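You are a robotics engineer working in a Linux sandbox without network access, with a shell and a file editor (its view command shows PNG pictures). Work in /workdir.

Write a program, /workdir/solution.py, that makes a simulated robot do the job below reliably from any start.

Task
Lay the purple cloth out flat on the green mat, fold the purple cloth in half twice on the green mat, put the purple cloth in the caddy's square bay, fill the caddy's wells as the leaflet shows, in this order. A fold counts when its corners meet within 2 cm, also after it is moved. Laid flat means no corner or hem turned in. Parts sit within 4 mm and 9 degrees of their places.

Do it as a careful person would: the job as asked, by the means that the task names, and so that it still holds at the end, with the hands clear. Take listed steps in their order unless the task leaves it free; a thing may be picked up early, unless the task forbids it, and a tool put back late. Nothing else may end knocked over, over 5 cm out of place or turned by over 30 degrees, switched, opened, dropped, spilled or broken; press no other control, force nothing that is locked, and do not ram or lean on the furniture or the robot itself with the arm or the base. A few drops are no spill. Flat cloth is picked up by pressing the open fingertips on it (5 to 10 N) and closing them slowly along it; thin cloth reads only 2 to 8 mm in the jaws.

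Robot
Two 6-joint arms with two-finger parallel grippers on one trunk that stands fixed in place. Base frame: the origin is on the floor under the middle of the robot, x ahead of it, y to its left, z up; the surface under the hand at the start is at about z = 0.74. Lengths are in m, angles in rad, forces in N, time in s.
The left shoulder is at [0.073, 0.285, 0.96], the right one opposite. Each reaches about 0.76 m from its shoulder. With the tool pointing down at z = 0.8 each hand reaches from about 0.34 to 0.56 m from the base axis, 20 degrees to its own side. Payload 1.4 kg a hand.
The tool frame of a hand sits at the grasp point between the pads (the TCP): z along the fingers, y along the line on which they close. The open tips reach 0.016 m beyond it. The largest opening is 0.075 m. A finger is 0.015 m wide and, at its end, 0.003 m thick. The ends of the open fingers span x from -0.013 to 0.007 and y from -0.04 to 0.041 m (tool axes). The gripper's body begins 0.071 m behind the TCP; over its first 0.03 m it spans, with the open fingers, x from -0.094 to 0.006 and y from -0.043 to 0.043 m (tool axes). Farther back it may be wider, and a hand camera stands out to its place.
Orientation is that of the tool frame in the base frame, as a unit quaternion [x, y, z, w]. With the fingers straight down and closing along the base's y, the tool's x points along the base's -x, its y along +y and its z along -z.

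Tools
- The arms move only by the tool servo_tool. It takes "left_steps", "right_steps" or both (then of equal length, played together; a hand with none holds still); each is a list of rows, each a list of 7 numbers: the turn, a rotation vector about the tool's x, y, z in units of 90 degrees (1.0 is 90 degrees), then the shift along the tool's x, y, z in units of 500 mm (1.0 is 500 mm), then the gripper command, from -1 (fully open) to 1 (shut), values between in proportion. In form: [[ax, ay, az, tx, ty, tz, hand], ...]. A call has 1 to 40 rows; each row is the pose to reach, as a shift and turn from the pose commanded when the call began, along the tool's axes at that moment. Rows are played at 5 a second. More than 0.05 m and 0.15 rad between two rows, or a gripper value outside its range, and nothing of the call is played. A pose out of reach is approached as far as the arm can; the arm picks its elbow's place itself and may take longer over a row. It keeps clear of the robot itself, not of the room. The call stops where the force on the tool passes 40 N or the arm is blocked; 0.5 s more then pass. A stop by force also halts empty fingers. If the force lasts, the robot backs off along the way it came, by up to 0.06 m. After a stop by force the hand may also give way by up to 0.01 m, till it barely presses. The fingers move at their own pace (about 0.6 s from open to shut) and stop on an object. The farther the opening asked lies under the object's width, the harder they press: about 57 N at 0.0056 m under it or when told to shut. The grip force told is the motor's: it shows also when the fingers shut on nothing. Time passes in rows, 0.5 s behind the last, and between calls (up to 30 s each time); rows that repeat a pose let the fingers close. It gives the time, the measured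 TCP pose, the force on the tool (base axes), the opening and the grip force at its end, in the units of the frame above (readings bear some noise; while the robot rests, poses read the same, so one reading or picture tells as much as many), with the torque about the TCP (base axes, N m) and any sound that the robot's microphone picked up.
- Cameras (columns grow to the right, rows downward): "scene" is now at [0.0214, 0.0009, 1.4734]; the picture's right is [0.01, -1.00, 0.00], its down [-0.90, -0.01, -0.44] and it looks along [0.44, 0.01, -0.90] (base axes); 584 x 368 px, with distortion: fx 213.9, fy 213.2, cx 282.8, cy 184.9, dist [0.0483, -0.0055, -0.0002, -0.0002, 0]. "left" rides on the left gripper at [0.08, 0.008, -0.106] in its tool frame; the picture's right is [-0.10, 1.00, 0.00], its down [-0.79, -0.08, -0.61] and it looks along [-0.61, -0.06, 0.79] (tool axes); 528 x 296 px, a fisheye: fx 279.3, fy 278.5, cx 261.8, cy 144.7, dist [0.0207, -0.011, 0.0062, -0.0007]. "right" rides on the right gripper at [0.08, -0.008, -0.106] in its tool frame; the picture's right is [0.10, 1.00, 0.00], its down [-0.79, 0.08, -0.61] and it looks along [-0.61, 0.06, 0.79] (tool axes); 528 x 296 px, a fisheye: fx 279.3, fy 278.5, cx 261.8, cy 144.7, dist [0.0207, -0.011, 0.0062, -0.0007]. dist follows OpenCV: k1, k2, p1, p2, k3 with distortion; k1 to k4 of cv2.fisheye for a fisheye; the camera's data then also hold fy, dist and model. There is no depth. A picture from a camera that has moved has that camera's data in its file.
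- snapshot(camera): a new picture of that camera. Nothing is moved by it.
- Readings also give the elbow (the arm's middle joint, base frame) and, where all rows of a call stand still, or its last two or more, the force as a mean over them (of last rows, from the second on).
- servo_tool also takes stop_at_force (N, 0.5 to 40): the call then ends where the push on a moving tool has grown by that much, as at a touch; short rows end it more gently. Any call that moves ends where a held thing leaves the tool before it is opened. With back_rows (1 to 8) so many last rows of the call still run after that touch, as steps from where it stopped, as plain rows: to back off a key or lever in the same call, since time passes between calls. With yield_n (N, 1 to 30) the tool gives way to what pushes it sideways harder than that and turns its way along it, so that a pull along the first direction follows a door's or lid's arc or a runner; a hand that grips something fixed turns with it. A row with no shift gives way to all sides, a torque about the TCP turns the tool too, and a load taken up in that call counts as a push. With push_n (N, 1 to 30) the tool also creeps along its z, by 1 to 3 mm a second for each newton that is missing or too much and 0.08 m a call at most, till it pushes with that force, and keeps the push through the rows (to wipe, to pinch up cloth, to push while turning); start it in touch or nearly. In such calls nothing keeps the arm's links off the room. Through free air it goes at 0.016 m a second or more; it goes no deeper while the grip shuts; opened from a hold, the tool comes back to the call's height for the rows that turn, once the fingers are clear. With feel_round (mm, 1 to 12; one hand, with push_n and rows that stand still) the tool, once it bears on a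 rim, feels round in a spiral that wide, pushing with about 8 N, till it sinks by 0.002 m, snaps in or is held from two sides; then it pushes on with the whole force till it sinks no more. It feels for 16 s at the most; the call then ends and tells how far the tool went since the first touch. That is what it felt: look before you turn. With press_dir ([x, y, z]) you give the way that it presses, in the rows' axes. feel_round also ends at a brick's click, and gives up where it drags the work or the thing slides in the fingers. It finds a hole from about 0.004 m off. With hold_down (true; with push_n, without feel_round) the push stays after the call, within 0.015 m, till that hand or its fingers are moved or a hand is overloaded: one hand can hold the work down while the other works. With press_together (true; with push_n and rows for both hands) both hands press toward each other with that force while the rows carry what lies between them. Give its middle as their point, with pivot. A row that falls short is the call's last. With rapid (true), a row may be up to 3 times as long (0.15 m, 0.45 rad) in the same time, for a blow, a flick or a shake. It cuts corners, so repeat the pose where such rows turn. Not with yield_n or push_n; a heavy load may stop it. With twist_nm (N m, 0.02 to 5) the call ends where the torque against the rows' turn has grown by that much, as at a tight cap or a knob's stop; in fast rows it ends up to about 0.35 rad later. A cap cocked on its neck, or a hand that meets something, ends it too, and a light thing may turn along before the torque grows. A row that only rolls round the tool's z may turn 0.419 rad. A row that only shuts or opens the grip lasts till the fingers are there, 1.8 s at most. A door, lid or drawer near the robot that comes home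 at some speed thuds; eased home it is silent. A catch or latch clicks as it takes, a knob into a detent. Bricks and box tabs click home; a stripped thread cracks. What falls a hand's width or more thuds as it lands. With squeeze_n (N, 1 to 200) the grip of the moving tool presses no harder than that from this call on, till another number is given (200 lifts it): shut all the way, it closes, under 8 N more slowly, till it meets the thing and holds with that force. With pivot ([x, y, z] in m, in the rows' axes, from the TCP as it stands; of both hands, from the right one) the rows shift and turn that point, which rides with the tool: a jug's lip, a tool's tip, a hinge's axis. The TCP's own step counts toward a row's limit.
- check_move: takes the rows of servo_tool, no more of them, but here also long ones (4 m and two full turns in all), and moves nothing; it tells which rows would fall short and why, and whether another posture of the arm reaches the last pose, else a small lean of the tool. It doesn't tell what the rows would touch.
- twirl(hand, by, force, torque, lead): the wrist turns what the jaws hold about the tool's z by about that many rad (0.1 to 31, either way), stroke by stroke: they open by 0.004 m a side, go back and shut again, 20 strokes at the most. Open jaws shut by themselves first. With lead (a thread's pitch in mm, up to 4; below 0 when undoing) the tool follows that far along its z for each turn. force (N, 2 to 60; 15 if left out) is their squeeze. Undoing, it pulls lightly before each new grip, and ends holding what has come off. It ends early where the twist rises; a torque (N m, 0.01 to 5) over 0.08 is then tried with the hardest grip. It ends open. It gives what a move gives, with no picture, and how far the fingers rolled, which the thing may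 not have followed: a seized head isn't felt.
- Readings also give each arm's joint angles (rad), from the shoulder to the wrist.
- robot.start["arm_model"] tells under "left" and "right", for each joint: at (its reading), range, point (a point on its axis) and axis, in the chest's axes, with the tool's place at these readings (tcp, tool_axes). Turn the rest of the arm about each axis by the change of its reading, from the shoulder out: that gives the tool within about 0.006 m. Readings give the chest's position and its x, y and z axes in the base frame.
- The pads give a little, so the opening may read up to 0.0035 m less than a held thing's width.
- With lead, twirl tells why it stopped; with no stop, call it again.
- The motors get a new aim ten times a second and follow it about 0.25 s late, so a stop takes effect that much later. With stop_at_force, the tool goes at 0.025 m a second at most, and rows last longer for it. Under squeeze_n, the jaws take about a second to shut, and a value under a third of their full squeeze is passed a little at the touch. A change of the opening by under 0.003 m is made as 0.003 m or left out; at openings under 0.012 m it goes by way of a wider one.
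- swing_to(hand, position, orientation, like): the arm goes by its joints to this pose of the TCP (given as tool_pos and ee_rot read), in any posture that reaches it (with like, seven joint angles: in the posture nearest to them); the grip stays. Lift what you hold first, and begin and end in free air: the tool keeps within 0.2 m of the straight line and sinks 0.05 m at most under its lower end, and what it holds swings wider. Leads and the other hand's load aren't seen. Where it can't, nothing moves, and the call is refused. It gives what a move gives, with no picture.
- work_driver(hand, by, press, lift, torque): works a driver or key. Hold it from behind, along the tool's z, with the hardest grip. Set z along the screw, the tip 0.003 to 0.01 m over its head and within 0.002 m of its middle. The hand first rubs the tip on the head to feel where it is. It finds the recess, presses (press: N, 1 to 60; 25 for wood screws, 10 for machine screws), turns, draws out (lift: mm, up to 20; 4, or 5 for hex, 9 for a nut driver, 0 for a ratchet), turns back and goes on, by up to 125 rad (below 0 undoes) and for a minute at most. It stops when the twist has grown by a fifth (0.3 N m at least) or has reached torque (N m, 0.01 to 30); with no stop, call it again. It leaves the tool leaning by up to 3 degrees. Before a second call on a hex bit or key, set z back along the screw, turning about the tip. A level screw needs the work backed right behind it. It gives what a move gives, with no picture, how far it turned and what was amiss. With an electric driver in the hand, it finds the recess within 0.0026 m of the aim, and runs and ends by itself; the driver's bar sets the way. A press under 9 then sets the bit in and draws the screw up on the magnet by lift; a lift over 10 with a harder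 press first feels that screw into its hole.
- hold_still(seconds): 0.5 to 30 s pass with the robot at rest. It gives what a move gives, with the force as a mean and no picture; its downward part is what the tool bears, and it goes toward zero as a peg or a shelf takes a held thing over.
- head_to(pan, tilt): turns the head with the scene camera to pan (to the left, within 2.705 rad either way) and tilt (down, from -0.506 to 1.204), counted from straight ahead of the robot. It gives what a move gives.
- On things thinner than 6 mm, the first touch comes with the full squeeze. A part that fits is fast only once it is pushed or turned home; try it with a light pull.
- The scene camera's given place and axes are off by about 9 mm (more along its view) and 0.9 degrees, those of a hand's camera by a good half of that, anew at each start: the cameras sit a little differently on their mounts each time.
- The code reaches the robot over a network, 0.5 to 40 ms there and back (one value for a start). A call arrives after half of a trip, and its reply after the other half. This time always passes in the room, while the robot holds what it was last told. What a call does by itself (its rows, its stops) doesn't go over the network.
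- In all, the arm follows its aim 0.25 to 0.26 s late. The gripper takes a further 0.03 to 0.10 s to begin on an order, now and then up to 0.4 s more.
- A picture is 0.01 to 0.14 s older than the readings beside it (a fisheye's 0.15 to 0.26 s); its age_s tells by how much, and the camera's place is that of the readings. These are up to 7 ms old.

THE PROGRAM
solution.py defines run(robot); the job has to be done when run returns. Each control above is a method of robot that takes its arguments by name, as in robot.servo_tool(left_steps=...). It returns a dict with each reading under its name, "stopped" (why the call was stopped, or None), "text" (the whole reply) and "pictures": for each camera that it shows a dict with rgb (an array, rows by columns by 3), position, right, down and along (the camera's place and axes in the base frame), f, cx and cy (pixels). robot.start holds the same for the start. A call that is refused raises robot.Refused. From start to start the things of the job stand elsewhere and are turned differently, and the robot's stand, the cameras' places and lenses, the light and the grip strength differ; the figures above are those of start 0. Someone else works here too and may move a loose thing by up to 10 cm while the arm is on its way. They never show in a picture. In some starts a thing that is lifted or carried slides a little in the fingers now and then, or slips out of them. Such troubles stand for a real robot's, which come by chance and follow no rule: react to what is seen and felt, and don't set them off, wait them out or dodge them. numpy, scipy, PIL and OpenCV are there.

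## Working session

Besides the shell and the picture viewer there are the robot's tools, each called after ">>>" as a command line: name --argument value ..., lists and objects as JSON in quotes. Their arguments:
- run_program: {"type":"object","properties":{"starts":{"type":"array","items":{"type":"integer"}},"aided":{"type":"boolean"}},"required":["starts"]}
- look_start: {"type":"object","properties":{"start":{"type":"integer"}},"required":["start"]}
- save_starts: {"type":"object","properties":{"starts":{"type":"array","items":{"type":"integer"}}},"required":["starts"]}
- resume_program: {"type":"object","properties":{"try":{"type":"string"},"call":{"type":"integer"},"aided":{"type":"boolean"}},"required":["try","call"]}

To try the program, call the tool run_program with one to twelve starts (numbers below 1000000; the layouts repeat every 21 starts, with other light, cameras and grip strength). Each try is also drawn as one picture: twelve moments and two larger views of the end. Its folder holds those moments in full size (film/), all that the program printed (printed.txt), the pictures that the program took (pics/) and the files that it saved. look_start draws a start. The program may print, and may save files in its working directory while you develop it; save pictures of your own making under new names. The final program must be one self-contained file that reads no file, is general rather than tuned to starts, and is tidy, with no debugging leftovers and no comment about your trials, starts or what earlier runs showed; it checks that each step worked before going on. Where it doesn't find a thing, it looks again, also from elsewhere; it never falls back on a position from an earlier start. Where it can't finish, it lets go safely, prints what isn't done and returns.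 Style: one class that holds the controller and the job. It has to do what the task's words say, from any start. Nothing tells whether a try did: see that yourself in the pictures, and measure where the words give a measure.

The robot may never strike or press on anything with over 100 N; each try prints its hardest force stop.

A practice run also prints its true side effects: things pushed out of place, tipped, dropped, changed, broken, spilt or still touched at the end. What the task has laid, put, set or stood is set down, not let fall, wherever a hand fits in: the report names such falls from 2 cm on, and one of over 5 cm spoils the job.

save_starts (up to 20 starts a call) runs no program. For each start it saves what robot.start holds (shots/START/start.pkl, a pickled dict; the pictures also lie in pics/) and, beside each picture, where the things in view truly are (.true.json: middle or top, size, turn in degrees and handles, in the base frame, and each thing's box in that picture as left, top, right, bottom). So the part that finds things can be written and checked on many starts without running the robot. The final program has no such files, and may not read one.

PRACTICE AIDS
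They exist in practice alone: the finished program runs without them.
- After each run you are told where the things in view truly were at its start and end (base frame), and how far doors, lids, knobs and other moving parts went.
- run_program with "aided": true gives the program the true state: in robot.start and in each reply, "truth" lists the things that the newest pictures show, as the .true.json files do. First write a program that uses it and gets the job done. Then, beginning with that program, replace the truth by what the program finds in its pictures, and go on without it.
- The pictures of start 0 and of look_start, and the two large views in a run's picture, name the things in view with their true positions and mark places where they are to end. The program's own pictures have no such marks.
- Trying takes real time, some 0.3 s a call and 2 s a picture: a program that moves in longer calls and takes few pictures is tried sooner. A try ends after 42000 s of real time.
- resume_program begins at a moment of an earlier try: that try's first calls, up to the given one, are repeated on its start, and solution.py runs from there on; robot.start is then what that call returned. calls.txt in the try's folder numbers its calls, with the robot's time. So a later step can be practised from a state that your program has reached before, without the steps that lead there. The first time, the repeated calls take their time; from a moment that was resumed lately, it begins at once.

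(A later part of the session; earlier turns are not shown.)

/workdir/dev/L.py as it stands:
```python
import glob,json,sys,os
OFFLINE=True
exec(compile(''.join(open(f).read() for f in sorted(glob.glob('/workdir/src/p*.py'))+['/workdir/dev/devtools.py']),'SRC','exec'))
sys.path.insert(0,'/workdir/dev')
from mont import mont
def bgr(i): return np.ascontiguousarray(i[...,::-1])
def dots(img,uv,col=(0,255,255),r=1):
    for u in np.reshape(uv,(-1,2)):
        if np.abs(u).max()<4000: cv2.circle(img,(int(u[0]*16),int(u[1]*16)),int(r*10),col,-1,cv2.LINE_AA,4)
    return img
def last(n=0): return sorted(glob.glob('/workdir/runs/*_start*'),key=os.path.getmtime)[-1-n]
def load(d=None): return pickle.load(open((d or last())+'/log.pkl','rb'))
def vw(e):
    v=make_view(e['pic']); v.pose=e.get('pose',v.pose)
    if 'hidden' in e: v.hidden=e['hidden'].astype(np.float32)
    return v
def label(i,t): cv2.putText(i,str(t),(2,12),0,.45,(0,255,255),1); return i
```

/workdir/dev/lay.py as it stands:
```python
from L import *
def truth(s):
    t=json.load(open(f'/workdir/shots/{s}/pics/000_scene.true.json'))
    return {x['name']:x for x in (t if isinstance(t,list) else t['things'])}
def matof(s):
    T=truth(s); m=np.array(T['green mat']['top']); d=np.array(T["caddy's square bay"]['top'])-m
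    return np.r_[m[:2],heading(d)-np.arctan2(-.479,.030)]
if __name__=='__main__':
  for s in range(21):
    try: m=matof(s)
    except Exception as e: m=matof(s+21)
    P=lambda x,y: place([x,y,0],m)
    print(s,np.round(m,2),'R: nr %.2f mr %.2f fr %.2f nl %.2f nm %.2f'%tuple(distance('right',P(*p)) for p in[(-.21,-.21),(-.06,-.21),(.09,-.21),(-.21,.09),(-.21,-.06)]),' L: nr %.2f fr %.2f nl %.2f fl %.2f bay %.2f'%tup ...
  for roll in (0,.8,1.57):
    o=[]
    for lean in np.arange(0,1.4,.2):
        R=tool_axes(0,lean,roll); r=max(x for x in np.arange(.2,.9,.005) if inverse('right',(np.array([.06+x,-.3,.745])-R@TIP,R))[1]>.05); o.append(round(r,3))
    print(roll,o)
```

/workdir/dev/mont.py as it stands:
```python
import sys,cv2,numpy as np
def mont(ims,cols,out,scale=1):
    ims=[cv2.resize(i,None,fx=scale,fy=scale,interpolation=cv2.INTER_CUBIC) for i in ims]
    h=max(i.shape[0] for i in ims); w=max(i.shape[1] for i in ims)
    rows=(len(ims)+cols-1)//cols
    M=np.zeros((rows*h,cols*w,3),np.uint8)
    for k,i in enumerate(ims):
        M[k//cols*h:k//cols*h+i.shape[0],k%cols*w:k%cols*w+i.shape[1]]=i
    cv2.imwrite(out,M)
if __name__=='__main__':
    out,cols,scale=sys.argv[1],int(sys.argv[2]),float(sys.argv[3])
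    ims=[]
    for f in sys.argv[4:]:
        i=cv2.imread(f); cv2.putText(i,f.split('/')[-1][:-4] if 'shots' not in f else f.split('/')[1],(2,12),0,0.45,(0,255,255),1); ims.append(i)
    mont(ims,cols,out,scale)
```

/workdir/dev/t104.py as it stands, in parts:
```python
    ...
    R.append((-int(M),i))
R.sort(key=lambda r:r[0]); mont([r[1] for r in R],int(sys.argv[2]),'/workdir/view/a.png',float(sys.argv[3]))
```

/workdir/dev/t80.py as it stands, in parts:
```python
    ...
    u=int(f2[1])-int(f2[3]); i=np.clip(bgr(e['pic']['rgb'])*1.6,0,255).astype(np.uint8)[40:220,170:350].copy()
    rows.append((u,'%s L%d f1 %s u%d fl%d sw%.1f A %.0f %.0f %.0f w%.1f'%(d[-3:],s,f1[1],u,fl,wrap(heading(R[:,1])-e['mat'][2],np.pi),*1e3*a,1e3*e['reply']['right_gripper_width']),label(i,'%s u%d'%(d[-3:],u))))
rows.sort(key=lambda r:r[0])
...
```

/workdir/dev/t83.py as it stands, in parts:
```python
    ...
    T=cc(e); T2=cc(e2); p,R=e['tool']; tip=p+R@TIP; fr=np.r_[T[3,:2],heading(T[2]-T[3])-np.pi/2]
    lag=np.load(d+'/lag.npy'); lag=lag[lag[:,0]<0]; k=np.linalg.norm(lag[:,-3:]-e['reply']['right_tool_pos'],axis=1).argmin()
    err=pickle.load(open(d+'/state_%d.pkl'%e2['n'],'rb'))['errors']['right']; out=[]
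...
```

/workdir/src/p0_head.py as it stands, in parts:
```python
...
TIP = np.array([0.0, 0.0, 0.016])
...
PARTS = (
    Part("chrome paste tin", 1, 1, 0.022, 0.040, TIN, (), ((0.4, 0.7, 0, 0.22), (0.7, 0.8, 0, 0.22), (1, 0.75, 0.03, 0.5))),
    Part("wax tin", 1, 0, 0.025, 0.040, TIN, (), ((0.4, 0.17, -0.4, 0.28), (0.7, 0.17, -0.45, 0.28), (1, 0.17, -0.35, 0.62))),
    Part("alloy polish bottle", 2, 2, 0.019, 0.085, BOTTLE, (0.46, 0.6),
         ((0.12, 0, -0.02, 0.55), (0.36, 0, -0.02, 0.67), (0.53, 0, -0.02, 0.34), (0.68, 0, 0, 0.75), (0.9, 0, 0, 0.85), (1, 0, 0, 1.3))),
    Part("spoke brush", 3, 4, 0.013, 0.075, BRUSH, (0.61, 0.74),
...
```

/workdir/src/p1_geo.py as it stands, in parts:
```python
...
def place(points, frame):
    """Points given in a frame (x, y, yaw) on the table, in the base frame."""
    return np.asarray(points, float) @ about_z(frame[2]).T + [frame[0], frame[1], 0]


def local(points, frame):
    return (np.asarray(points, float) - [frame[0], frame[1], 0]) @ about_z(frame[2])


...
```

```bash
cd /workdir && cat src/p5_parts.py; cat dev/e40.py d3.sh
```

```text
    # ---- Filling the wells -------------------------------------------------------------
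    def plan_hold(self, part, foot, height, lean, play, dips=(0,)):
        """The roomiest pose in which the right hand holds a part that stands at `foot`, and tilts it by one of `dips`."""
        opening, facing, options = 2 * (part.radius + play), bearing("right", foot), []
        moved = {part: (foot, np.eye(3))}
        for swivel, dip in product(np.arange(-1.8, 1.81, 0.15), dips):
            tip, axes = holding_pose(foot, height, facing + swivel, lean)
            q, margin = self.solve("right", (tip, axes))
            if margin > 0.1:
                tilt = turn(dip * np.cross(UP, axes[:, 1]))
                poses = [(tip, axes)] + [(foot + tilt @ (tip - foot) + lift, tilt @ axes)
                                         for lift in (0.012 * UP, 0.035 * UP + 0.008 * towards(facing))]
                fingers, body = np.min([self.clearance(pose, opening, moved) for pose in poses[:2]], 0)
                lacks = np.maximum([abs(swivel), 0.008 - fingers, 0.02 - body, 0.03 - gap_to_robot(poses[0]), 1.0 - q[2]], 0)
                cost = lacks @ [0.15, 60, 30, 30, 2]
                options.append((cost, poses, cost, dip))
        poses, cost, dip = self.choose("right", options, opening, moved, (0.002, 0.004))
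        return SimpleNamespace(cost=cost, pose=poses[0], axes=poses[0][1], side=np.sign(dip) * poses[0][1][:, 1])

    def plan_move(self, part):
        """How the right hand takes a loose part, and how it sets it into its well."""
        heights = [(0, 0.034), (0.2, 0.6 * part.height), (0.6, part.height - 0.005)][:1 if part.profile is TIN else 3]
        grips = sorted((extra + abs(lean - 0.2), height, lean) for extra, height in heights for lean in np.arange(0, 1.01, 0.1))
        least, best = np.inf, None
        for cost, height, lean in grips:
            if cost < least:
                with suppress(Trouble):
                    seating = self.plan_hold(part, self.well(part) + 0.003 * UP, height, lean, 0.004, (DIP, -DIP))
                    taking = self.plan_hold(part, self.poses[part][0], height, lean, 0.01)
                    if cost + taking.cost + seating.cost < least:
                        least, best = cost + taking.cost + seating.cost, (taking, seating)
        if best is None:
            raise Trouble(f"the hand has no way to move the {part.name}")
        return best

    def spot_part(self, part, views, within, headings, limit):
        """Looks for a loose part round its last place, and refines its pose. Tells whether it was found."""
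        pose = self.poses[part]
        for half, step in ((within, 0.004), (0.004, 0.001)):
            spot, steps = spot_under(part, pose), np.arange(-half, half + step / 2, step)
            spots = self.resting(part, grid((*spot[:2], 0), steps, steps, 0).reshape(-1, 3))
            misfits, feet, postures = part_guesses(views, part, spots, headings)
            posture, best = np.unravel_index(misfits.argmin(), misfits.shape)
            pose = feet[posture][best], postures[posture]
            headings = heading(pose[1][:, 2]) + np.arange(-0.2, 0.21, 0.05) if posture else ()
        found = misfits.min() < limit - 0.06 * bool(posture)
        if found:
            self.poses[part] = pose
            if np.linalg.norm(pose[0] - self.well(part)) < 0.004:
                self.seated.append(part)
            elif not posture:
                self.poses[part] = fit_part(views[-1], part, pose, [0.002] * 2 + [1e-4] * 4, 0.003)
        return found

    def inspect_part(self, part):
        """Looks at a loose part as the hand will come to it and, unless it plainly stands there, from above."""
        hand, (eye, lens), spot, views = "right", self.mount["right"], spot_under(part, self.poses[part]), []
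        self.rise(hand, z=0.875)
        if self.stands(part):
            with suppress(Trouble):
                axes = self.plan_move(part)[0].axes
                ray, offset = axes @ lens @ [0, -0.4, 1], axes @ (eye - TIP)
                tip = spot + ray * (0.865 + offset[2] - spot[2]) / ray[2] - offset
                tip[0] += max(SHOULDER_PLATE[1][0] + 0.02 - tip[0] - offset[0], 0) * (tip[1] + offset[1] > SHOULDER_PLATE[0][1])
                self.swing({hand: self.reach(hand, tip, axes)}, {hand: FULL_OPENING})
                views.append(self.look(hand))
                if self.spot_part(part, views, 0.016, (), 0.4):
                    return
        self.swing({hand: self.viewpoint(hand, spot, 0.27, 0.8 * np.sign(self.mat[2] - bearing(hand, spot)), 0.875, 0.25)},
                   {hand: FULL_OPENING})
        if not self.spot_part(part, views + [self.look(hand)], 0.056, np.arange(0, 6.2, 0.3), 0.56):
            self.lose(part, spot)
            raise Trouble(f"the {part.name} is not where it was seen")

    def stands(self, part):
        return self.poses[part][1][2, 2] > 0.5

    def grasp_part(self, part, tip, axes, play=0.01):
        """Comes down round a part and shuts the fingers, which draws it to their middle."""
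        hand, (foot, posture), opening = "right", self.poses[part], 2 * (part.radius + play)
        self.follow({hand: [(at_height(tip, foot[2] + 0.115), axes)]}, openings={hand: opening}, adapt=True)
        self.touch_down({hand: (tip, axes)}, 0, foot[2] + max(part.height * posture[2, 2], part.radius) + 0.012 - tip[2])
        self.settle({hand: tip}, 0.0015, 2)
        self.grip({hand: 0.0}, squeeze_n=200)
        if not part.radius < self.width(hand) + 0.004 < 2 * part.radius + 0.01:
            self.grip({hand: opening})
            self.lose(part, spot_under(part, self.poses[part]))
            raise Trouble(f"the fingers missed the {part.name}")
        tip, axes = self.pose(hand)
        axis = unit(posture[:, 2] @ axes * [1, 0, 1])
        self.held = {part: ((foot - tip) @ axes * [1, 0, 1], about_y(np.arctan2(axis[0], axis[2])))}

    def free_spots(self, part):
        """The spots on the table that leave most room round a part and are handy for the right arm."""
        spots = self.table_spots(0.025)
        gaps = [gap_to_part(spots, other, pose) for other, pose in self.poses.items() if other is not part]
        gaps += [gap_to_box(local(spots, self.caddy)[:, :2], -CADDY_HALF - [0.1, 0], CADDY_HALF),
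                 *(local(spots, self.mat)[:, :2] + [0.26, 0.72]).T]
        strain = np.abs(np.linalg.norm((spots - arm_base("right"))[:, :2], axis=1) - 0.38)
        return spots[np.argsort(strain - 4 * np.minimum(np.min(gaps, 0), 0.09))[:12]]

    def plan_aside(self, part):
        """The poses in which the hand takes a part and stands it on a free spot, or at least lays it there more handily."""
        (foot, posture), spots = self.poses[part], self.free_spots(part)
        slants = (0.2, 0.4, 0.6, 0.8) if self.stands(part) else (0.95, 1.05, 0.85, 1.15, 1.57, 1.35, 1.8, 2.0, 2.2)
        for play, share, slant, side in product((0.01, 0.004), (0.58, 0.85, 0.3), slants, (1, -1)):
            options, lean, opening, height = [], side * slant, 2 * (part.radius + play), max(share * part.height, 0.026)
            sideways = holding_pose(np.zeros(3), height, np.pi * (lean < 0), lean)
            with suppress(Trouble):
                first = (self.plan_hold(part, foot, height, lean, play).pose if self.stands(part) else
                         compose((foot + 0.002 * UP, lying_axes(heading(posture[:, 2]))), sideways))
                self.choose("right", [(0, [first, (first[0] + 0.06 * UP, first[1])])], opening, {part: (foot, posture)}, (0, 0.004))
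                for (cost, spot), swivel in product(enumerate(spots), np.arange(-3, 3.1, 0.3)):
                    angle = bearing("right", spot) + swivel
                    bed = spot + part.radius * UP + part.height / 2 * towards(angle), lying_axes(angle + np.pi)
                    pose = holding_pose(spot, height, angle, lean) if slant < 1.2 else compose(bed, sideways)
                    options.append((0.1 * cost + abs(swivel), [pose, (pose[0] + 0.08 * UP, pose[1])]))
                return first, self.choose("right", options, opening, {part: (foot - UP, posture)}, (0.01, 0.008))[0][0], play
        raise Trouble(f"the hand has no way to set the {part.name} aside")

    def set_aside(self, part):
        """Stands a part that has fallen over, or is in the way, on a free spot of the table."""
        first, last, play = self.plan_aside(part)
        self.swing({"right": self.reach("right", at_height(first[0], 0.88), first[1])})
        self.grasp_part(part, *first, play)
        self.carry_part(part, [(at_height(first[0], 0.87), first[1])])
        self.swing({"right": self.reach("right", at_height(last[0], 0.9), last[1])})
        self.carry_part(part, [(last[0] + 0.025 * UP, last[1])])
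        self.follow({"right": [(last[0] - 0.002 * UP, last[1])]}, 0.005)
        self.release_part(part)

    def held_foot(self, part):
        return compose(self.pose("right"), self.held[part])[0]

    def carrying_pose(self, part, foot, axes, tilt=np.zeros(3)):
        """The pose, with about these axes, that has the held part's foot at `foot` and its top tilted as given."""
        held = self.held[part]
        axes = turn(np.cross(axes @ held[1][:, 2], unit(UP + tilt))) @ axes
        return foot - axes @ held[0], axes

    def carrying_height(self, part, axes):
        """How high the held part's foot has to be for it and the hand to pass over all that is on the way to its well."""
        start, end = self.pose("right"), self.carrying_pose(part, at_height(self.well(part), self.held_foot(part)[2]), axes)
        for lift in np.arange(0.045, 0.12, 0.01):
            gaps = []
            for share in np.linspace(0, 1, 20):
                pose = nudged(between(start, end, share), np.r_[lift * UP, 0, 0, 0])
                foot, posture = compose(pose, self.held[part])
                gaps += self.clearance(pose, self.width("right"), {part: (foot - UP, posture)})
                gaps += [gap_to_part(foot + part.radius * np.array([towards(angle) for angle in range(19)]), other, there).min()
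                         for other, there in self.poses.items() if other is not part]
            if min(gaps) > 0.014:
                break
        return self.held_foot(part)[2] + lift

    def carry_part(self, part, route):
        done = self.follow({"right": route}, 0.015, adapt=True)
        if not done:
            self.reply = self.robot.hold_still(seconds=1.0)
        if self.width("right") < 0.008:
            self.poses[part] = self.resting(part, self.held_foot(part)[None])[0], np.eye(3)
            self.held = {}
            self.lose(part)
            raise Trouble(f"the {part.name} slipped out of the fingers")
        return done

    def release_part(self, part):
        tip, axes = self.pose("right")
        self.poses[part] = compose((tip, axes), self.held.pop(part))
        self.grip({"right": self.width("right") + 0.01})
        self.follow({"right": [(at_height(tip, self.poses[part][0][2] + part.height + 0.025), axes)]}, 0.015, adapt=True)

    def line_up(self, part, grasp):
        """Looks at the held part and its well together. Gives the well's place as the arm reckons it."""
        view = self.look("right", ("caddy",))
        tool = view.tool[0] + view.tool[1] @ TIP, view.tool[1]
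        for other in self.seated:
            if np.linalg.norm(self.well(other) - view.pose[0]) < np.linalg.norm(self.well(part) - view.pose[0]):
                view.hidden = np.maximum(view.hidden, part_mask(view, other, self.poses[other]))
        foot, axes = fit_part(view, part, compose(tool, grasp), [0.002, 0.001, 0.0004, 0.005, 0.005, 1e-4], 0.003)
        self.held[part] = tool[1].T @ (foot - tool[0]), tool[1].T @ axes
        return self.held_foot(part) + self.well(part) - foot

    def dip_part(self, part, well, seating):
        """Dips the tilted part's low edge into the well, which centres it, and rights it on the way down."""
        def pose(offset, height, tilt, across=0.0):
            foot = well + offset * seating.side + across * np.cross(seating.side, UP) + height * UP
            return self.carrying_pose(part, foot, seating.axes, tilt * seating.side)

        start = pose(-0.0015, 0.024 + DIP * part.radius, DIP)
        self.follow({"right": [start]}, 0.004)
        self.settle({"right": start[0]}, 0.001)
        spirals = [[(radius * np.sin(angle) * 0.7, radius * np.cos(angle)) for angle in np.arange(0, 7, 1.05)] + [(0, 0)]
                   for radius in (0.005, 0.009)]
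        for stage, enough in (([(-0.0015, 0.018, DIP), (0.0015, 0.014, DIP), (0.001, 0.009, DIP)], 0.0125),
                              ([(0, 0.005, 0), (0, -0.001, 0)], 0.007)):
            for stations in [stage] + [[(offset, *stage[-1][1:], across) for offset, across in spiral] for spiral in spirals]:
                self.follow({"right": [pose(*station) for station in stations]}, 0.003 if stations is stage else 0.005)
                if self.held_foot(part)[2] - well[2] < enough:
                    break
            else:
                return False
        return True

    def seat_part(self, part):
        """Sets a standing part into its well, or back where it stood if it will not go in."""
        taking, seating = self.plan_move(part)
        self.grasp_part(part, *taking.pose)
        (tip, axes), well, grasp, high = self.pose("right"), self.well(part), self.held[part], self.carrying_height(part, seating.axes)
        lifted = tip + (high - self.held_foot(part)[2]) * UP, axes
        route = [lifted, self.carrying_pose(part, at_height(well, high), seating.axes)]
        for across in (0, 0.004, -0.004, 0):
            if not self.carry_part(part, route + [self.carrying_pose(part, well + 0.037 * UP, seating.axes, DIP * seating.side)]):
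                break
            route, well = [], self.line_up(part, grasp)
            if self.dip_part(part, well + across * np.cross(seating.side, UP), seating):
                self.release_part(part)
                return
        self.rise("right", z=lifted[0][2])
        self.carry_part(part, [lifted, (tip + 0.03 * UP, axes)])
        self.follow({"right": [(tip, axes)]}, 0.005)
        self.release_part(part)
        self.measure_caddy()
        raise Trouble(f"the {part.name} did not go into its well")

    def check_well(self, part):
        """Makes sure that the part that was just let go stands on the floor of its well."""
        self.poses[part] = self.well(part), np.eye(3)
        self.spot_part(part, [self.look("right", ("caddy",))], 0.012, (), 0.56)
        if part not in self.seated:
            self.lose(part)
            raise Trouble(f"the {part.name} does not stand in its well")

    def slide_caddy(self, shift):
        """Slides the caddy by the tin in its nearest well."""
        hand, tin, holds = "right", next(part for part in PARTS if part.well == 0), []
        self.measure_caddy()
        for lean in np.arange(0, 1.01, 0.1):
            with suppress(Trouble):
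                hold = self.plan_hold(tin, self.well(tin), 0.0375, lean, 0.006)
                holds.append((hold.cost + lean, [hold.pose, (hold.pose[0] + shift + 0.03 * unit(shift), hold.axes)]))
        tip, axes = self.choose(hand, holds, FULL_OPENING, room=(-1, -1))[0][0]
        self.hover({hand: (tip, axes)}, FULL_OPENING, rise=0.09)
        self.look(hand, ("caddy",))
        self.grasp_part(tin, tip, axes, 0.006)
        self.seated.remove(tin)
        for _ in range(18):
            left = (tip + shift - self.pose(hand)[0]) @ unit(shift)
            if left < 0.004 or np.linalg.norm(self.reply[hand + "_force"]) > 28 or self.width(hand) < tin.radius:
                break
            goal = tip + shift - max(left - 0.015, 0) * unit(shift) + 0.003 * UP
            self.play({hand: self.command[hand] + np.outer([0.3, 0.6, 0.9], self.solve(hand, (goal, axes))[0] - self.joints(hand))})
        self.play({hand: np.linspace(self.command[hand], self.joints(hand), 4)[1:]})
        self.caddy[:2] += (self.held_foot(tin) - self.well(tin))[:2]
        self.release_part(tin)
        self.measure_caddy()
        self.hover({hand: (tip + shift, self.reach(hand, tip + shift, tool_axes(bearing(hand, tip), 0.2))[1])}, FULL_OPENING, rise=0.1)
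        self.check_well(tin)

    def room_before_caddy(self):
        """How far the caddy can be drawn towards the robot, and the loose part that stops it."""
        front = outline(np.c_[CADDY_HALF * [[-1, -1.1], [-1, 1.1]], [0.75, 0.75]], 0.004, closed=False)[0]
        for room, part in product(np.arange(0, 0.12, 0.002), self.loose()):
            if gap_to_part(place(front - [room, 0, 0], self.caddy), part, self.poses[part]).min() < 0.01 + 0.15 * room:
                break
        return room, part

    def advance(self, part):
        """Takes the next step towards seating a part; a well at the arm's limit is first drawn nearer."""
        excess = distance("right", self.well(part)) - (0.62 if part.profile is TIN else 0.65)
        room, nearest = self.room_before_caddy()
        far = excess > 0.025 and any(other.well == 0 for other in self.seated)
        if far and room > excess - 0.015:
            self.slide_caddy(-min(room, excess) * towards(self.caddy[2]))
            return
        part = nearest if far else part
        self.inspect_part(part)
        if part in self.seated:
            return
        if far or not self.stands(part):
            self.set_aside(part)
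        else:
            self.seat_part(part)
            self.check_well(part)

    def fill_wells(self):
        """Seats the parts step by step as the leaflet shows; within a step, the one with the nearer well first."""
        tries, home = [], at_height(self.caddy, 0)
        while self.loose():
            self.survey_table()
            part = min(self.loose(), key=lambda part: (part.step, tries.count(part) // 3, distance("right", self.well(part))))
            if tries.count(part) > 11:
                raise Trouble(f"the {part.name} could not be put into its well")
            tries.append(part)
            try:
                self.advance(part)
            except Trouble as trouble:
                print(f"Trying again, as {trouble}.")
        for _ in range(3):
            shift = home - at_height(self.caddy, 0)
            if np.linalg.norm(shift) > 0.035:
                self.slide_caddy(shift - 0.02 * unit(shift))
def experiment(j):
    j.park(); j.find_mat(); true_mat(j); TC(j); j.calibrate('right'); j.survey_table(); mark(j,'cal')
    if distance('right',j.well(PARTS[5]))<.65:
        drops={PARTS[i] for i in np.random.choice(7,2,replace=False)}
        def sp(j,p,s):
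            if p in drops:
                drops.remove(p); tip,axes=j.pose('right'); j.follow({'right':[(tip+np.random.uniform(0,.03)*UP+np.random.normal(0,.006,3)*[1,1,0],axes)]},.015,adapt=True); j.grip({'right':j.width('right')+.012}); j.poses[p]=j.resting(p,j.held_foot(p)[None])[0],np.eye(3); j.held={}; j.ruled_out.append((p,tip+UP)); raise Trouble('DROP')
        hook('line_up',before=sp)
    j.fill_wells(); j.park(); j.scene()
_ts=Packer.table_spots
def ts(j,step):
    s=_ts(j,step); m=local(s,j.mat)
    return s if step<.02 else s[(m[:,1]>-.17)|(m[:,1]<-.42)]
Packer.table_spots=ts
#!/bin/bash
cd /workdir; python3 - "$@" <<'P'
import sys,glob,os,re
for d in sorted(glob.glob('runs/*_start*'),key=os.path.getmtime)[-int(sys.argv[1]):]:
    t=open(d+'/dbg.txt').read().replace('the ','').replace(' bottle',''); a,_,b=t.partition('PARTS')
    a=';'.join(l.strip() for l in a.split('\n') if l.strip() and not re.match('cad|WRONG|MARK',l))
    dips=len(re.findall(r'^n\d+\(',b,re.M))
    b=';'.join(l.strip() for l in b.split('\n') if l.strip() and not re.match(r'cad|WRONG|#|l\d|n\d|-?\d|OK|CADDY',l))
    print(d[5:].replace('_start','s'),a[:620],'|| dips',dips,b[:330].replace('MARK end ','@'))
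P
```

```bash
cd /workdir && sed -n 294,306p runs/167_start134/calls.txt | cut -c1-330; tr '\n' ';' < runs/167_start134/dbg.txt | cut -c1-1500
```

```text
294 493.7 s servo_tool
295 494.7 s hold_still
296 494.7 s snapshot
297 497.0 s servo_tool
298 497.7 s servo_tool
299 498.4 s servo_tool
300 499.6 s servo_tool
301 502.1 s servo_tool
302 505.3 s servo_tool
303 509.4 s servo_tool
304 510.3 s servo_tool
305 511.3 s hold_still
306 511.3 s snapshot
cad(-1 -0 5);n3.5;s2.5;@79 open 0.99 s288;w3.9/3.9;@112 A-8/8 B-4/3;w5.3;tow148(-16 -135)-2deg;@151 A-3/5 B-4/3 D2/-6 M12;w4.8;r-0.5;@172 A-6/6 B-6/1 D2/-9 M17;C(-75 80) 0.781;PARTS;MARK parts 172 t 297;;#wax t ;l0.2 h23;n1();;#wax t ;OK;;#chrom ;l0.2 h26;n1();;#chrom ;OK;;#alloy NOTFOUND;;#alloy ;l0.2 h24;n1();;#alloy ;OK;;#touch ;l0.0 h23;n1();;#touch ;OK;;#spoke ;l0.2 h26;n1();!300 1r force on tool passe;n1();n1();n1();cad(-0 1 5);the spoke brush did not go into its well;MOVED spoke (-20 3) 0;;#spoke ;l0.2 h23;n1();;#spoke ;OK;;#visor ;l0.2 h23;n1();;#visor ;OK;;#saddl ;l0.2 h24;n1();;#saddl ;OK;@427 A-6/6 B-6/1 D2/-9 M17;MARK end 427 t 703;
```

```bash
cd /workdir/dev && sed -n 1,75p devtools.py | cut -c1-260; cat pa.py | cut -c1-300
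```

```text
# ======== development harness ========
import pickle, os, sys, time, traceback
np.set_printoptions(precision=4,suppress=True,linewidth=170)
_dbg=open('dbg.txt','w') if not globals().get('OFFLINE') else sys.stdout
import builtins
def D(*a): builtins.print(*a,file=_dbg,flush=True)
if not globals().get('OFFLINE'): print=lambda t: D(t.replace('Trying again, as ','')[:-1])
class Spy:
    def __init__(s,robot): s.r=robot; s.start=robot.start; s.Refused=robot.Refused; s.n=0; s.pics=[]; s.lag=[]; s.truth={}; s.take(robot.start); s.job=None
    def take(s,r):
        for t in r.get('truth') or []: s.truth[t['name']]=t
    def __getattr__(s,k):
        def f(**a):
            r=getattr(s.r,k)(**a); s.n+=1; s.take(r)
            if k=='servo_tool': s.lag+=[np.r_[SIDE[h],len(a[h+'_steps']),s.job.command[h],np.delete(r[h+'_joint angles'],2),r[h+'_force'],r[h+'_tool_pos']] for h in SIDE if h+'_steps' in a and h not in s.job.adrift and not r['stopped']]
            if k=='snapshot': s.pics.append(dict(n=s.n,cam=a['camera'],pic=r['pictures'][a['camera']],reply={k:v for k,v in s.job.reply.items() if k!='pictures'},truth=r.get('truth')))
            elif r.get('stopped') or any('out of reach' in x for x in r): D('!%d'%s.n,(r.get('stopped') or '').split(';')[0][15:].replace(' (right hand):','r').replace(' (left hand):','l').replace('the ','')[:22],*[x[0]+':'+r[x].split(': ')[-1].replace('the ar
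            if 'blocked' in (r.get('stopped') or ''): D(r['stopped'],r['left_force'],r['right_force'],r['left_tool_pos'],r['left_joint angles'],s.job.command['left'])
            return r
        return f
def state(j): return {k:({PARTS.index(p):f for p,f in v.items()} if k=='poses' else [PARTS.index(p) for p in v] if k=='seated' else v) for k,v in j.__dict__.items() if k not in('robot','reply','held','ruled_out','lost','last_view','lay_flat','bite')}
def mark(j,tag):
    pickle.dump(state(j),open(f'state_{tag}.pkl','wb')); D('MARK',tag,j.robot.n,'t',round(j.reply['t']))
def restore(j,path):
    j.adrift=set(); j.__dict__.update(pickle.load(open(path,'rb')))
    j.poses={PARTS[i]:f for i,f in j.poses.items()}; j.poses.update({PARTS[i]:(f,np.eye(3)) for i,f in j.__dict__.pop('feet',{}).items()}); j.seated=[PARTS[i] for i in j.seated]
    if j.gaze is None: j.gaze=j.pan=heading(place([0,-.2,0],j.mat))
    if 'aim' in j.__dict__: j.command={h:inverse(h,p)[0] for h,p in j.__dict__.pop('aim').items()}
def keep(j,view,tag=''):
    [e for e in j.robot.pics if e['pic']['rgb'] is view.rgb][0].update(pose=view.pose,tag=tag,hidden=view.hidden>0,tool=getattr(view,'tool',None),mat=j.mat,caddy=j.caddy); return view
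def true_mat(j):
    T=j.robot.truth; m=np.array(T['green mat']['top']); d=np.array(T["caddy's square bay"]['top'])-m
    if not hasattr(j,'tm'): j.tm=np.r_[m[:2],heading(d)-np.arctan2(-.479,.030)]
    return j.tm
def mine(j,P): return place(local(P,true_mat(j)),j.mat)
def cloth(j,tag=''):
    keep(j,j.scene(),tag); c=j.robot.truth.get('purple cloth')
    if c: D(tag,'corners',np.round(local(c['own_corners'],true_mat(j))*1e3).astype(int).tolist(),'open',c['lies_open'],'top',c['top_z']); return mine(j,c['own_corners'])
def run(robot):
    spy=Spy(robot); j=Packer(spy); spy.job=j
    try: experiment(j)
    except Exception as e: D('EXC',repr(e),[f'{f.name}:{f.lineno}' for f in traceback.extract_tb(e.__traceback__) if f.name not in('g','run')])
    np.save('lag.npy',spy.lag); pickle.dump(spy.pics,open('log.pkl','wb')); mark(j,'end'); robot.head_to(pan=2.5,tilt=-.4)
    with suppress(Exception): j.rise(*SIDE); j.swing({h:(arm_base(h)+[0,.4*SIDE[h],.25],tool_axes(1.6*SIDE[h],1.3)) for h in SIDE})
    [robot.snapshot(camera=c) for c in('scene','left','right')]
def TP(j,p): 
    t=j.robot.truth[p.name]; return at_height(mine(j,t['centre']),t['foot_top_z'][0]),t['tilt']
def TC(j):
    c=j.robot.truth["caddy's square bay"]
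    if not hasattr(j,'c0'): j.c0=c['yaw']
    f=np.r_[mine(j,c['top'])[:2],j.mat[2]+np.radians(c['yaw']-j.c0)]; return np.r_[place([0,-.061,0],f)[:2],f[2]]
def TW(j,p): return place(at_height(WELLS[p.well],WELL_Z),TC(j))
def ii(v): return '(%s)'%' '.join('%.0f'%(1e3*x) for x in v)
hook('spot_part',after=lambda j,r,p,*a: D('\n#'+p.name[:5],'' if r else 'NOTFOUND'))
hook('measure_caddy',after=lambda j,r: D('cad'+ii(j.caddy-TC(j))))
hook('grasp_part',after=lambda j,r,p,t,a,*x: D('l%.1f h%.0f'%(np.arccos(-a[2,2]),1e3*(j.pose('right')[0][2]-.74))))
def _lu(j,r,p,g): D('n1()')
hook('line_up',after=_lu)
_last={}
def _sv(j,v):
    keep(j,v,'XS')
    for q in PARTS:
        if q not in j.seated:
            P,t=TP(j,q); P[2]=.74; f=j.poses[q]
            if np.linalg.norm(P-_last.get(q,P))>.004: D('MOVED',q.name[:5],ii((P-_last[q])[:2]),t)
            _last[q]=P
            if np.linalg.norm(P-spot_under(q,f))>.025 or (t>45)!=(f[1][2,2]<.5): D('WRONG',q.name[:5],ii((spot_under(q,f)-P)[:2]),'L' if f[1][2,2]<.5 else 'U')
    c=TC(j)
    if np.abs(c-_last.get('c',c)).max()>.01: D('CADDY',ii(local(at_height(c,0),_last['c'])[:2]),'%.0fdeg'%np.degrees(c[2]-_last['c'][2]))
    _last['c']=c
hook('survey_table',after=_sv)
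hook('slide_caddy',before=lambda j,s: D('\n#slide',ii(s[:2])))
hook('set_aside',before=lambda j,p: D('aside'))
_cw=Packer.check_well
def cw(j,p):
    try: _cw(j,p)
    finally: P,t=TP(j,p); D('OK' if t<5 and P[2]<.749 else 'BAD %s %d'%(ii(P-TW(j,p)),t))
Packer.check_well=cw
```

```bash
cd /workdir/dev && python3 - <<'E'
from lay import *
from mont import *
np.set_printoptions(precision=4,suppress=True,linewidth=200)
L=load('/workdir/runs/167_start134'); ims=[]
for e in L:
    if 285<=e['n']<=345 and e['cam']=='right':
        T={x['name']:x for x in e['truth']}; b=T.get('spoke brush'); 
        builtins.print(e['n'],e.get('tag'),b and (b['centre'],b['tilt'],b['foot_top_z']),e['reply']['right_tool_pos'],e['reply']['right_force'],e['reply']['right_gripper_width'],T.get("caddy's square bay",{}).get('top'))
        i=e['pic']['rgb'][...,::-1][20:280,130:400].copy(); cv2.putText(i,str(e['n']),(2,12),0,.4,(0,255,255)); ims.append(i)
mont(ims[:6],3,'/workdir/view/a.png',1.7)
E
```

```text
286 inspect_part r286 ([0.338, -0.313, 0.777], 0, [0.74, 0.815]) [0.3278, -0.3123, 0.8816] [-0.7, 0.1, 0.7] 0.075 [0.499, -0.085, 0.745]
296 line_up r296 ([0.463, -0.269, 0.801], 7, [0.762, 0.84]) [0.4631, -0.262, 0.8335] [-0.2, 0.8, 8.0] 0.023 [0.499, -0.085, 0.745]
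306 line_up r306 ([0.466, -0.268, 0.789], 11, [0.749, 0.829]) [0.4728, -0.2612, 0.822] [0.1, 0.7, -2.6] 0.023 [0.5, -0.085, 0.745]
316 line_up r316 ([0.466, -0.268, 0.789], 10, [0.749, 0.829]) [0.4711, -0.262, 0.822] [4.5, 1.2, -0.6] 0.023 [0.499, -0.086, 0.745]
326 line_up r326 ([0.466, -0.268, 0.795], 10, [0.755, 0.835]) [0.472, -0.2632, 0.8271] [-1.6, -0.3, -0.6] 0.023 [0.499, -0.086, 0.745]
343 measure_caddy r343 ([0.318, -0.31, 0.777], 0, [0.74, 0.815]) [0.4052, -0.0487, 0.9956] [-2.3, -1.7, -1.4] 0.0331 [0.499, -0.086, 0.745]
```

View /workdir/view/a.png

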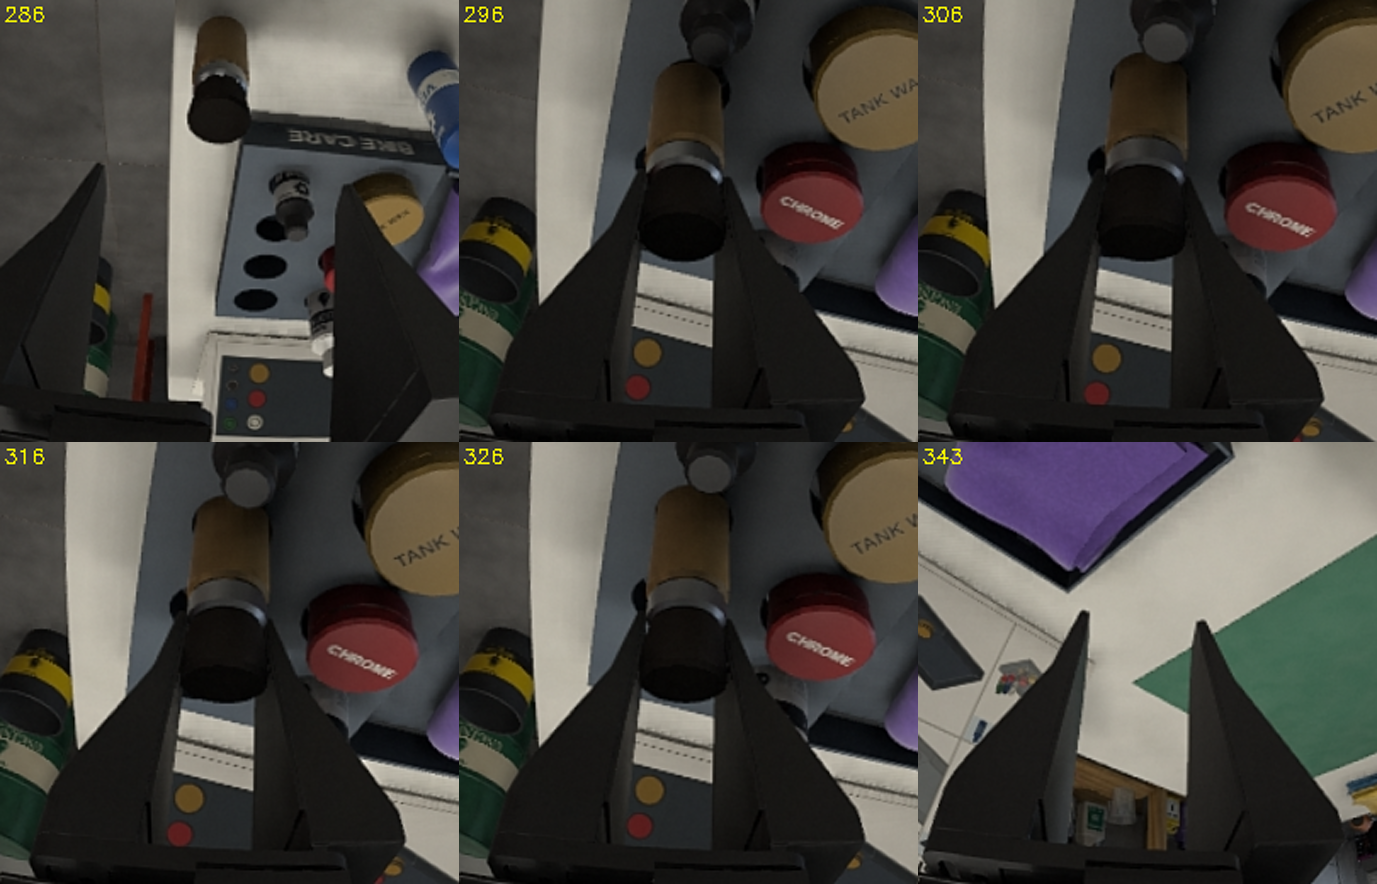

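```bash
cd /workdir && grep -n "^def " src/p2_vis.py | tr '\n' ' '; awk '/^def part_edges|^def part_rings|^def part_misfit|^def part_guesses|^def fit_part|^def search_edges|^def fit_edges/{p=1} /^def /&&!/^def part_edges|^def part_rings|^def part_misfit|^def part_guesses|^def fit_part|^def search_edges|^def fit_edges/{p=0} p' src/p2_vis.py; cat dev/L.py
```

```text
3:def half_level(core, strength): 11:def make_view(picture): 33:def project(view, points, pose=None): 50:def rays(view, pixels): 59:def on_plane(view, pixels, z): 64:def sample(image, pixels, outside=0): 72:def grid(frame, xs, ys, z): 77:def image_normals(view, points, directions, pose=None): 84:def find_edges(view, pixels, normals, reach, kind): 120:def match_edges(view, edges, reach, pose=None): 131:def mat_edges(frame): 136:def caddy_edges(frame, eye, seated=()): 161:def finger_edges(opening): 170:def hand_mask(view, mount, opening): 181:def fit_edges(view, pose_for, edges_for, spread, reaches, blur=0.4, start=0.0): 202:def search_edges(view, pose_for, edges_for, spread, reaches, rings): 209:def cloth_shape(view, frame, xs, ys, z): 238:def hem_shadow(view, a, b): 251:def cloth_near(view, point, half=0.08): 259:def corner_near(view, point, outward, within=0.035): 269:def outer_corner(view, point, facing, side): 277:def edge_near(view, point, inward): 283:def corner_at(corner, z): 289:def cloth_box(shape, yaw): 302:def caddy_guess(view, mat): 319:def part_radius(part, share): 323:def edge_field(view, blur): 331:def part_misfit(view, part, feet, axis): 368:def part_guesses(views, part, spots, headings): 380:def part_mask(view, part, pose): 390:def part_edges(part, eye): 406:def fit_part(view, part, pose, spread, reach=0.005): def fit_edges(view, pose_for, edges_for, spread, reaches, blur=0.4, start=0.0):
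    """Finds the small change whose camera pose lays the model's edges on those of the picture.

    Gives the change, its information matrix and the number of edge points that agree.
    """
    change = np.zeros(len(spread)) + start
    for reach in reaches:
        pose = pose_for(change)
        points, pixels, normals = match_edges(view, edges_for(pose[0]), reach, pose)

        def misfit(trial):
            across = ((project(view, points, pose_for(trial)) - pixels) * normals).sum(1)
            across = across / max(reach / 6, blur)
            return np.r_[np.sign(across) * np.sqrt(np.log1p(across ** 2)), trial / spread]

        fit = least_squares(misfit, change, x_scale=spread, max_nfev=30)
        change = fit.x
    slopes = fit.jac[:len(points)]
    return change, slopes.T @ slopes, int((np.abs(fit.fun[:len(points)]) < 1.4).sum())


def search_edges(view, pose_for, edges_for, spread, reaches, rings):
    """The best of the fits that start from no change, and from this many rings of level shifts round it."""
    shifts = [0.007 * ring * towards(angle) for ring in range(rings + 1) for angle in np.linspace(0, 2 * np.pi, 5 * ring + 2)[1:]]
    fits = [fit_edges(view, pose_for, edges_for, spread, reaches, start=np.r_[shift, 0 * spread[3:]]) for shift in shifts]
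    return max(fits, key=lambda fit: fit[2] - np.linalg.norm(fit[0] / spread))


def part_misfit(view, part, feet, axis):
    """For each of these places of its foot, how badly the part's colours and outline fit the picture (0 to 1)."""
    sight, lying = view.pose[0] - feet - part.height / 2 * axis, 1 - axis[2]
    across = unit(np.cross(axis, sight))
    front = np.cross(across, axis)

    def pixels(share, angle, scale=1.0):
        facing = np.where((share == 0) | (share == 1), np.sign(sight @ axis)[:, None], 1)
        spoke = np.cos(angle) * facing * front + np.sin(angle) * across
        return project(view, feet + share * part.height * axis + scale * part_radius(part, share) * spoke)

    def average(misfit, spots, share, unknown):
        sunk = (feet[:, 2] == WELL_Z) & (share[..., 0] * part.height < BLOCK_Z - WELL_Z)
        return np.select([sunk, sample(view.hidden, spots, 1) > 0.5], [0.65 * unknown + lying, unknown], misfit).mean(0)

    looks = np.repeat(part.looks[:-1] if lying > 0.5 else part.looks, 4, 0)[:, None]
    share, angle = looks[..., :1], np.resize([-0.9, -0.3, 0.3, 0.9], (len(looks), 1, 1))
    spots = pixels(share, angle * np.where(share == 1, 2.6, 1), np.where(share == 1, 0.55, 1))
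    colours = sample(np.dstack([view.red, view.blue, np.log(view.value + 0.02)]), spots)
    tint, level = looks[..., 1:3], looks[..., 3]
    shade = colours[..., 2] - np.log(level)
    shade -= np.clip(np.median(shade, 0), -0.7 + 0.4 * lying, 0.1 + 0.5 * lying)
    extreme = (level == level.max()) * 1.0 - (level == level.min())
    misfit = (((colours[..., :2] - tint) ** 2).sum(2) / (0.05 + 0.33 * np.linalg.norm(tint, axis=2)) ** 2
              + (shade / np.where(shade * extreme > 0, 1.5, 0.2)) ** 2)
    inside = average(misfit / (misfit + 3), spots, share, 0.45)

    rim = [(share, side * np.pi / 2, 0.002, 0) for share in (0.07, 0.2, 0.35, 0.5, 0.65, 0.77, 0.9) for side in (1, -1)]
    rim += [(end, np.pi * end + angle, 0, 0.01) for end in (0, 1) for angle in (-1.0, -0.5, 0, 0.5, 1.0)]
    rim += [(share, angle, 0, 0.01) for share in part.band for angle in (-0.7, 0, 0.7)]
    share, angle, up, round_ = np.array(rim).T[..., None, None]
    spots = pixels(share, angle)
    x, y = np.moveaxis(unit(pixels(share + up, angle + round_) - spots), -1, 0)
    field = sample(edge_field(view, 0.0008 * view.focal[0] / np.linalg.norm(sight, axis=1).mean()), spots)
    return (inside + average(1 - field[..., 0] * (x * x - y * y) - field[..., 1] * 2 * x * y, spots, share, 0.8)) / 2


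def part_guesses(views, part, spots, headings):
    """The part standing, or lying with its top towards one of `headings`, with its middle over each of `spots`.

    Gives the misfits and the feet, each by posture and spot, and the axes of each posture.
    """
    postures = [np.eye(3)] + [lying_axes(angle) for angle in headings]
    feet = [spots] + [spots + part.radius * UP - part.height / 2 * towards(angle) for angle in headings]
    misfits = [np.mean([part_misfit(view, part, row, axes[:, 2]) for view in views], 0) + 0.02 * (1 - axes[2, 2])
               for row, axes in zip(feet, postures)]
    return np.array(misfits), feet, postures


def part_edges(part, eye):
    """The outline of a part that stands at the origin, as seen from `eye`."""
    front, edges = heading(eye), []
    for share, middle in ((0, front), (1, front + np.pi * (eye[2] > part.height))):
        radius = part_radius(part, share)
        spokes = np.array([towards(middle + angle) for angle in np.linspace(-1.1, 1.1, int(radius / 0.0009))])
        edges.append(("part", share * part.height * UP + radius * spokes, np.cross(UP, spokes)))
    shares = np.arange(0.002, part.height, 0.002) / part.height
    shares = shares[(shares < 0.66) | (shares > 0.86)]
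    for side in (1, -1):
        spoke = towards(front + side * np.arccos(min(part.radius / np.hypot(*eye[:2]), 1)))
        points = np.outer(part_radius(part, shares), spoke) + np.outer(shares * part.height, UP)
        edges.append(("part", points, np.tile(UP, (len(points), 1))))
    return edges


def fit_part(view, part, pose, spread, reach=0.005):
    """Moves the part's pose (foot and axes) onto its outline."""
    def camera_for(change):
        foot, axes = compose(pose, nudged((np.zeros(3), np.eye(3)), change))
        return axes.T @ (view.pose[0] - foot), axes.T @ view.pose[1]

    pixels = reach * view.focal[0] / np.linalg.norm(view.pose[0] - pose[0])
    change = fit_edges(view, camera_for, lambda eye: part_edges(part, eye), np.array(spread),
                       np.geomspace(max(pixels, 3), 3, 3).round(), 0.8)[0]
    return compose(pose, nudged((np.zeros(3), np.eye(3)), change))
import glob,json,sys,os
OFFLINE=True
exec(compile(''.join(open(f).read() for f in sorted(glob.glob('/workdir/src/p*.py'))+['/workdir/dev/devtools.py']),'SRC','exec'))
sys.path.insert(0,'/workdir/dev')
from mont import mont
def bgr(i): return np.ascontiguousarray(i[...,::-1])
def dots(img,uv,col=(0,255,255),r=1):
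    for u in np.reshape(uv,(-1,2)):
        if np.abs(u).max()<4000: cv2.circle(img,(int(u[0]*16),int(u[1]*16)),int(r*10),col,-1,cv2.LINE_AA,4)
    return img
def last(n=0): return sorted(glob.glob('/workdir/runs/*_start*'),key=os.path.getmtime)[-1-n]
def load(d=None): return pickle.load(open((d or last())+'/log.pkl','rb'))
def vw(e):
    v=make_view(e['pic']); v.pose=e.get('pose',v.pose)
    if 'hidden' in e: v.hidden=e['hidden'].astype(np.float32)
    return v
def label(i,t): cv2.putText(i,str(t),(2,12),0,.45,(0,255,255),1); return i
```

```bash
cd /workdir/dev && cat > t112.py <<'E'
from lay import *
import re
np.set_printoptions(precision=1,suppress=True,linewidth=200)
out=[]
for d in sorted(glob.glob('/workdir/runs/1[3-9]?_start*')+glob.glob('/workdir/runs/2??_start*')):
    try: t=open(d+'/dbg.txt').read()
    except Exception: continue
    if 'n1(' not in t and '\nn' not in t or '#wax' not in t: continue
    seq=[];p=h=None
    for l in t.split('\n'):
        if l.startswith('#'): p=next((q for q in PARTS if q.name[:5]==l[1:6]),p)
        m=re.match(r'l\d\.\d h(\d+)',l)
        if m: h=int(m[1])
        if re.match(r'n\d+\(',l): seq.append((p,h))
    E=[e for e in load(d) if e.get('tag','').startswith('line_up')]
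    if len(E)!=len(seq): continue
    s=int(d.split('start')[1])%21
    try: tm=matof(s)
    except Exception: tm=matof(s+21)
    for e,(p,h) in zip(E,seq):
        T={x['name']:x for x in e['truth']}.get(p.name)
        if not T: continue
        out.append((d[14:],PARTS.index(p),h,e,place(local(T['centre'],tm),e['mat']),T))
pickle.dump(out,open('lineups.pkl','wb')); builtins.print(len(out))
R=np.array([[i,h,1e3*((e['tool'][0]+e['tool'][1]@TIP-c)[2]+PARTS[i].height/2),T['tilt'],1e3*e['reply']['right_gripper_width']-2e3*PARTS[i].radius] for d,i,h,e,c,T in out])
sl=R[:,2]-R[:,1]; builtins.print(np.percentile(sl,[0,1,5,25,50,75,90,95,99,100]),np.percentile(R[:,3],[0,1,5,50,95,99,100]))
for k in np.argsort(-abs(sl))[:25]: builtins.print(out[k][0],out[k][3]['n'],R[k],'%.0f'%sl[k])
E
python3 t112.py
```

```text
179
[-4.1 -2.4 -1.9 -0.9 -0.3  0.4  2.2 24.2 30.1 31.9] [ 4.   6.   7.   7.   8.  10.2 14. ]
167_start137 352 [  6.   48.   79.9   7.  -13.7] 32
167_start137 332 [  6.   48.   78.7   6.  -13.7] 31
167_start137 322 [  6.   48.   78.   14.  -13.7] 30
167_start137 342 [  6.   48.   78.    6.  -13.7] 30
167_start134 296 [ 3. 26. 53.  7. -3.] 27
167_start134 316 [ 3.  26.  51.1 10.  -3. ] 25
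167_start143 334 [ 6.  25.  49.5  8.  -1.7] 24
167_start143 324 [ 6.  25.  49.5  8.  -1.7] 24
167_start134 306 [ 3.  26.  50.4 11.  -3. ] 24
167_start143 354 [ 6.  25.  49.2  7.  -1.7] 24
167_start134 326 [ 3.  26.  50.2 10.  -3. ] 24
167_start143 344 [ 6.  25.  48.5  8.  -1.7] 24
167_start142 297 [ 3.  36.  42.1  7.  -1.6] 6
167_start142 245 [ 2.  40.  44.1  8.  -3.2] 4
159_start118 286 [ 3.  38.  33.9  7.  -1.6] -4
159_start114 369 [ 4.  24.  27.1  7.  -1.4] 3
167_start142 217 [ 0.  23.  25.5  7.  -2.2] 3
159_start105 376 [ 5.  38.  35.5  8.  -3.2] -2
167_start136 336 [ 6.  25.  22.6  7.  -0.8] -2
167_start145 395 [ 4.  23.  25.4  7.  -1.5] 2
167_start136 307 [ 3.  23.  20.7  7.  -1.5] -2
167_start131 305 [ 3.  36.  33.7  7.  -1.9] -2
159_start109 303 [ 1.  22.  24.2  7.  -1.2] 2
167_start130 308 [ 3.  59.  56.8  7.  -2.8] -2
167_start137 459 [  5.   67.   69.2   8.  -14.9] 2
```

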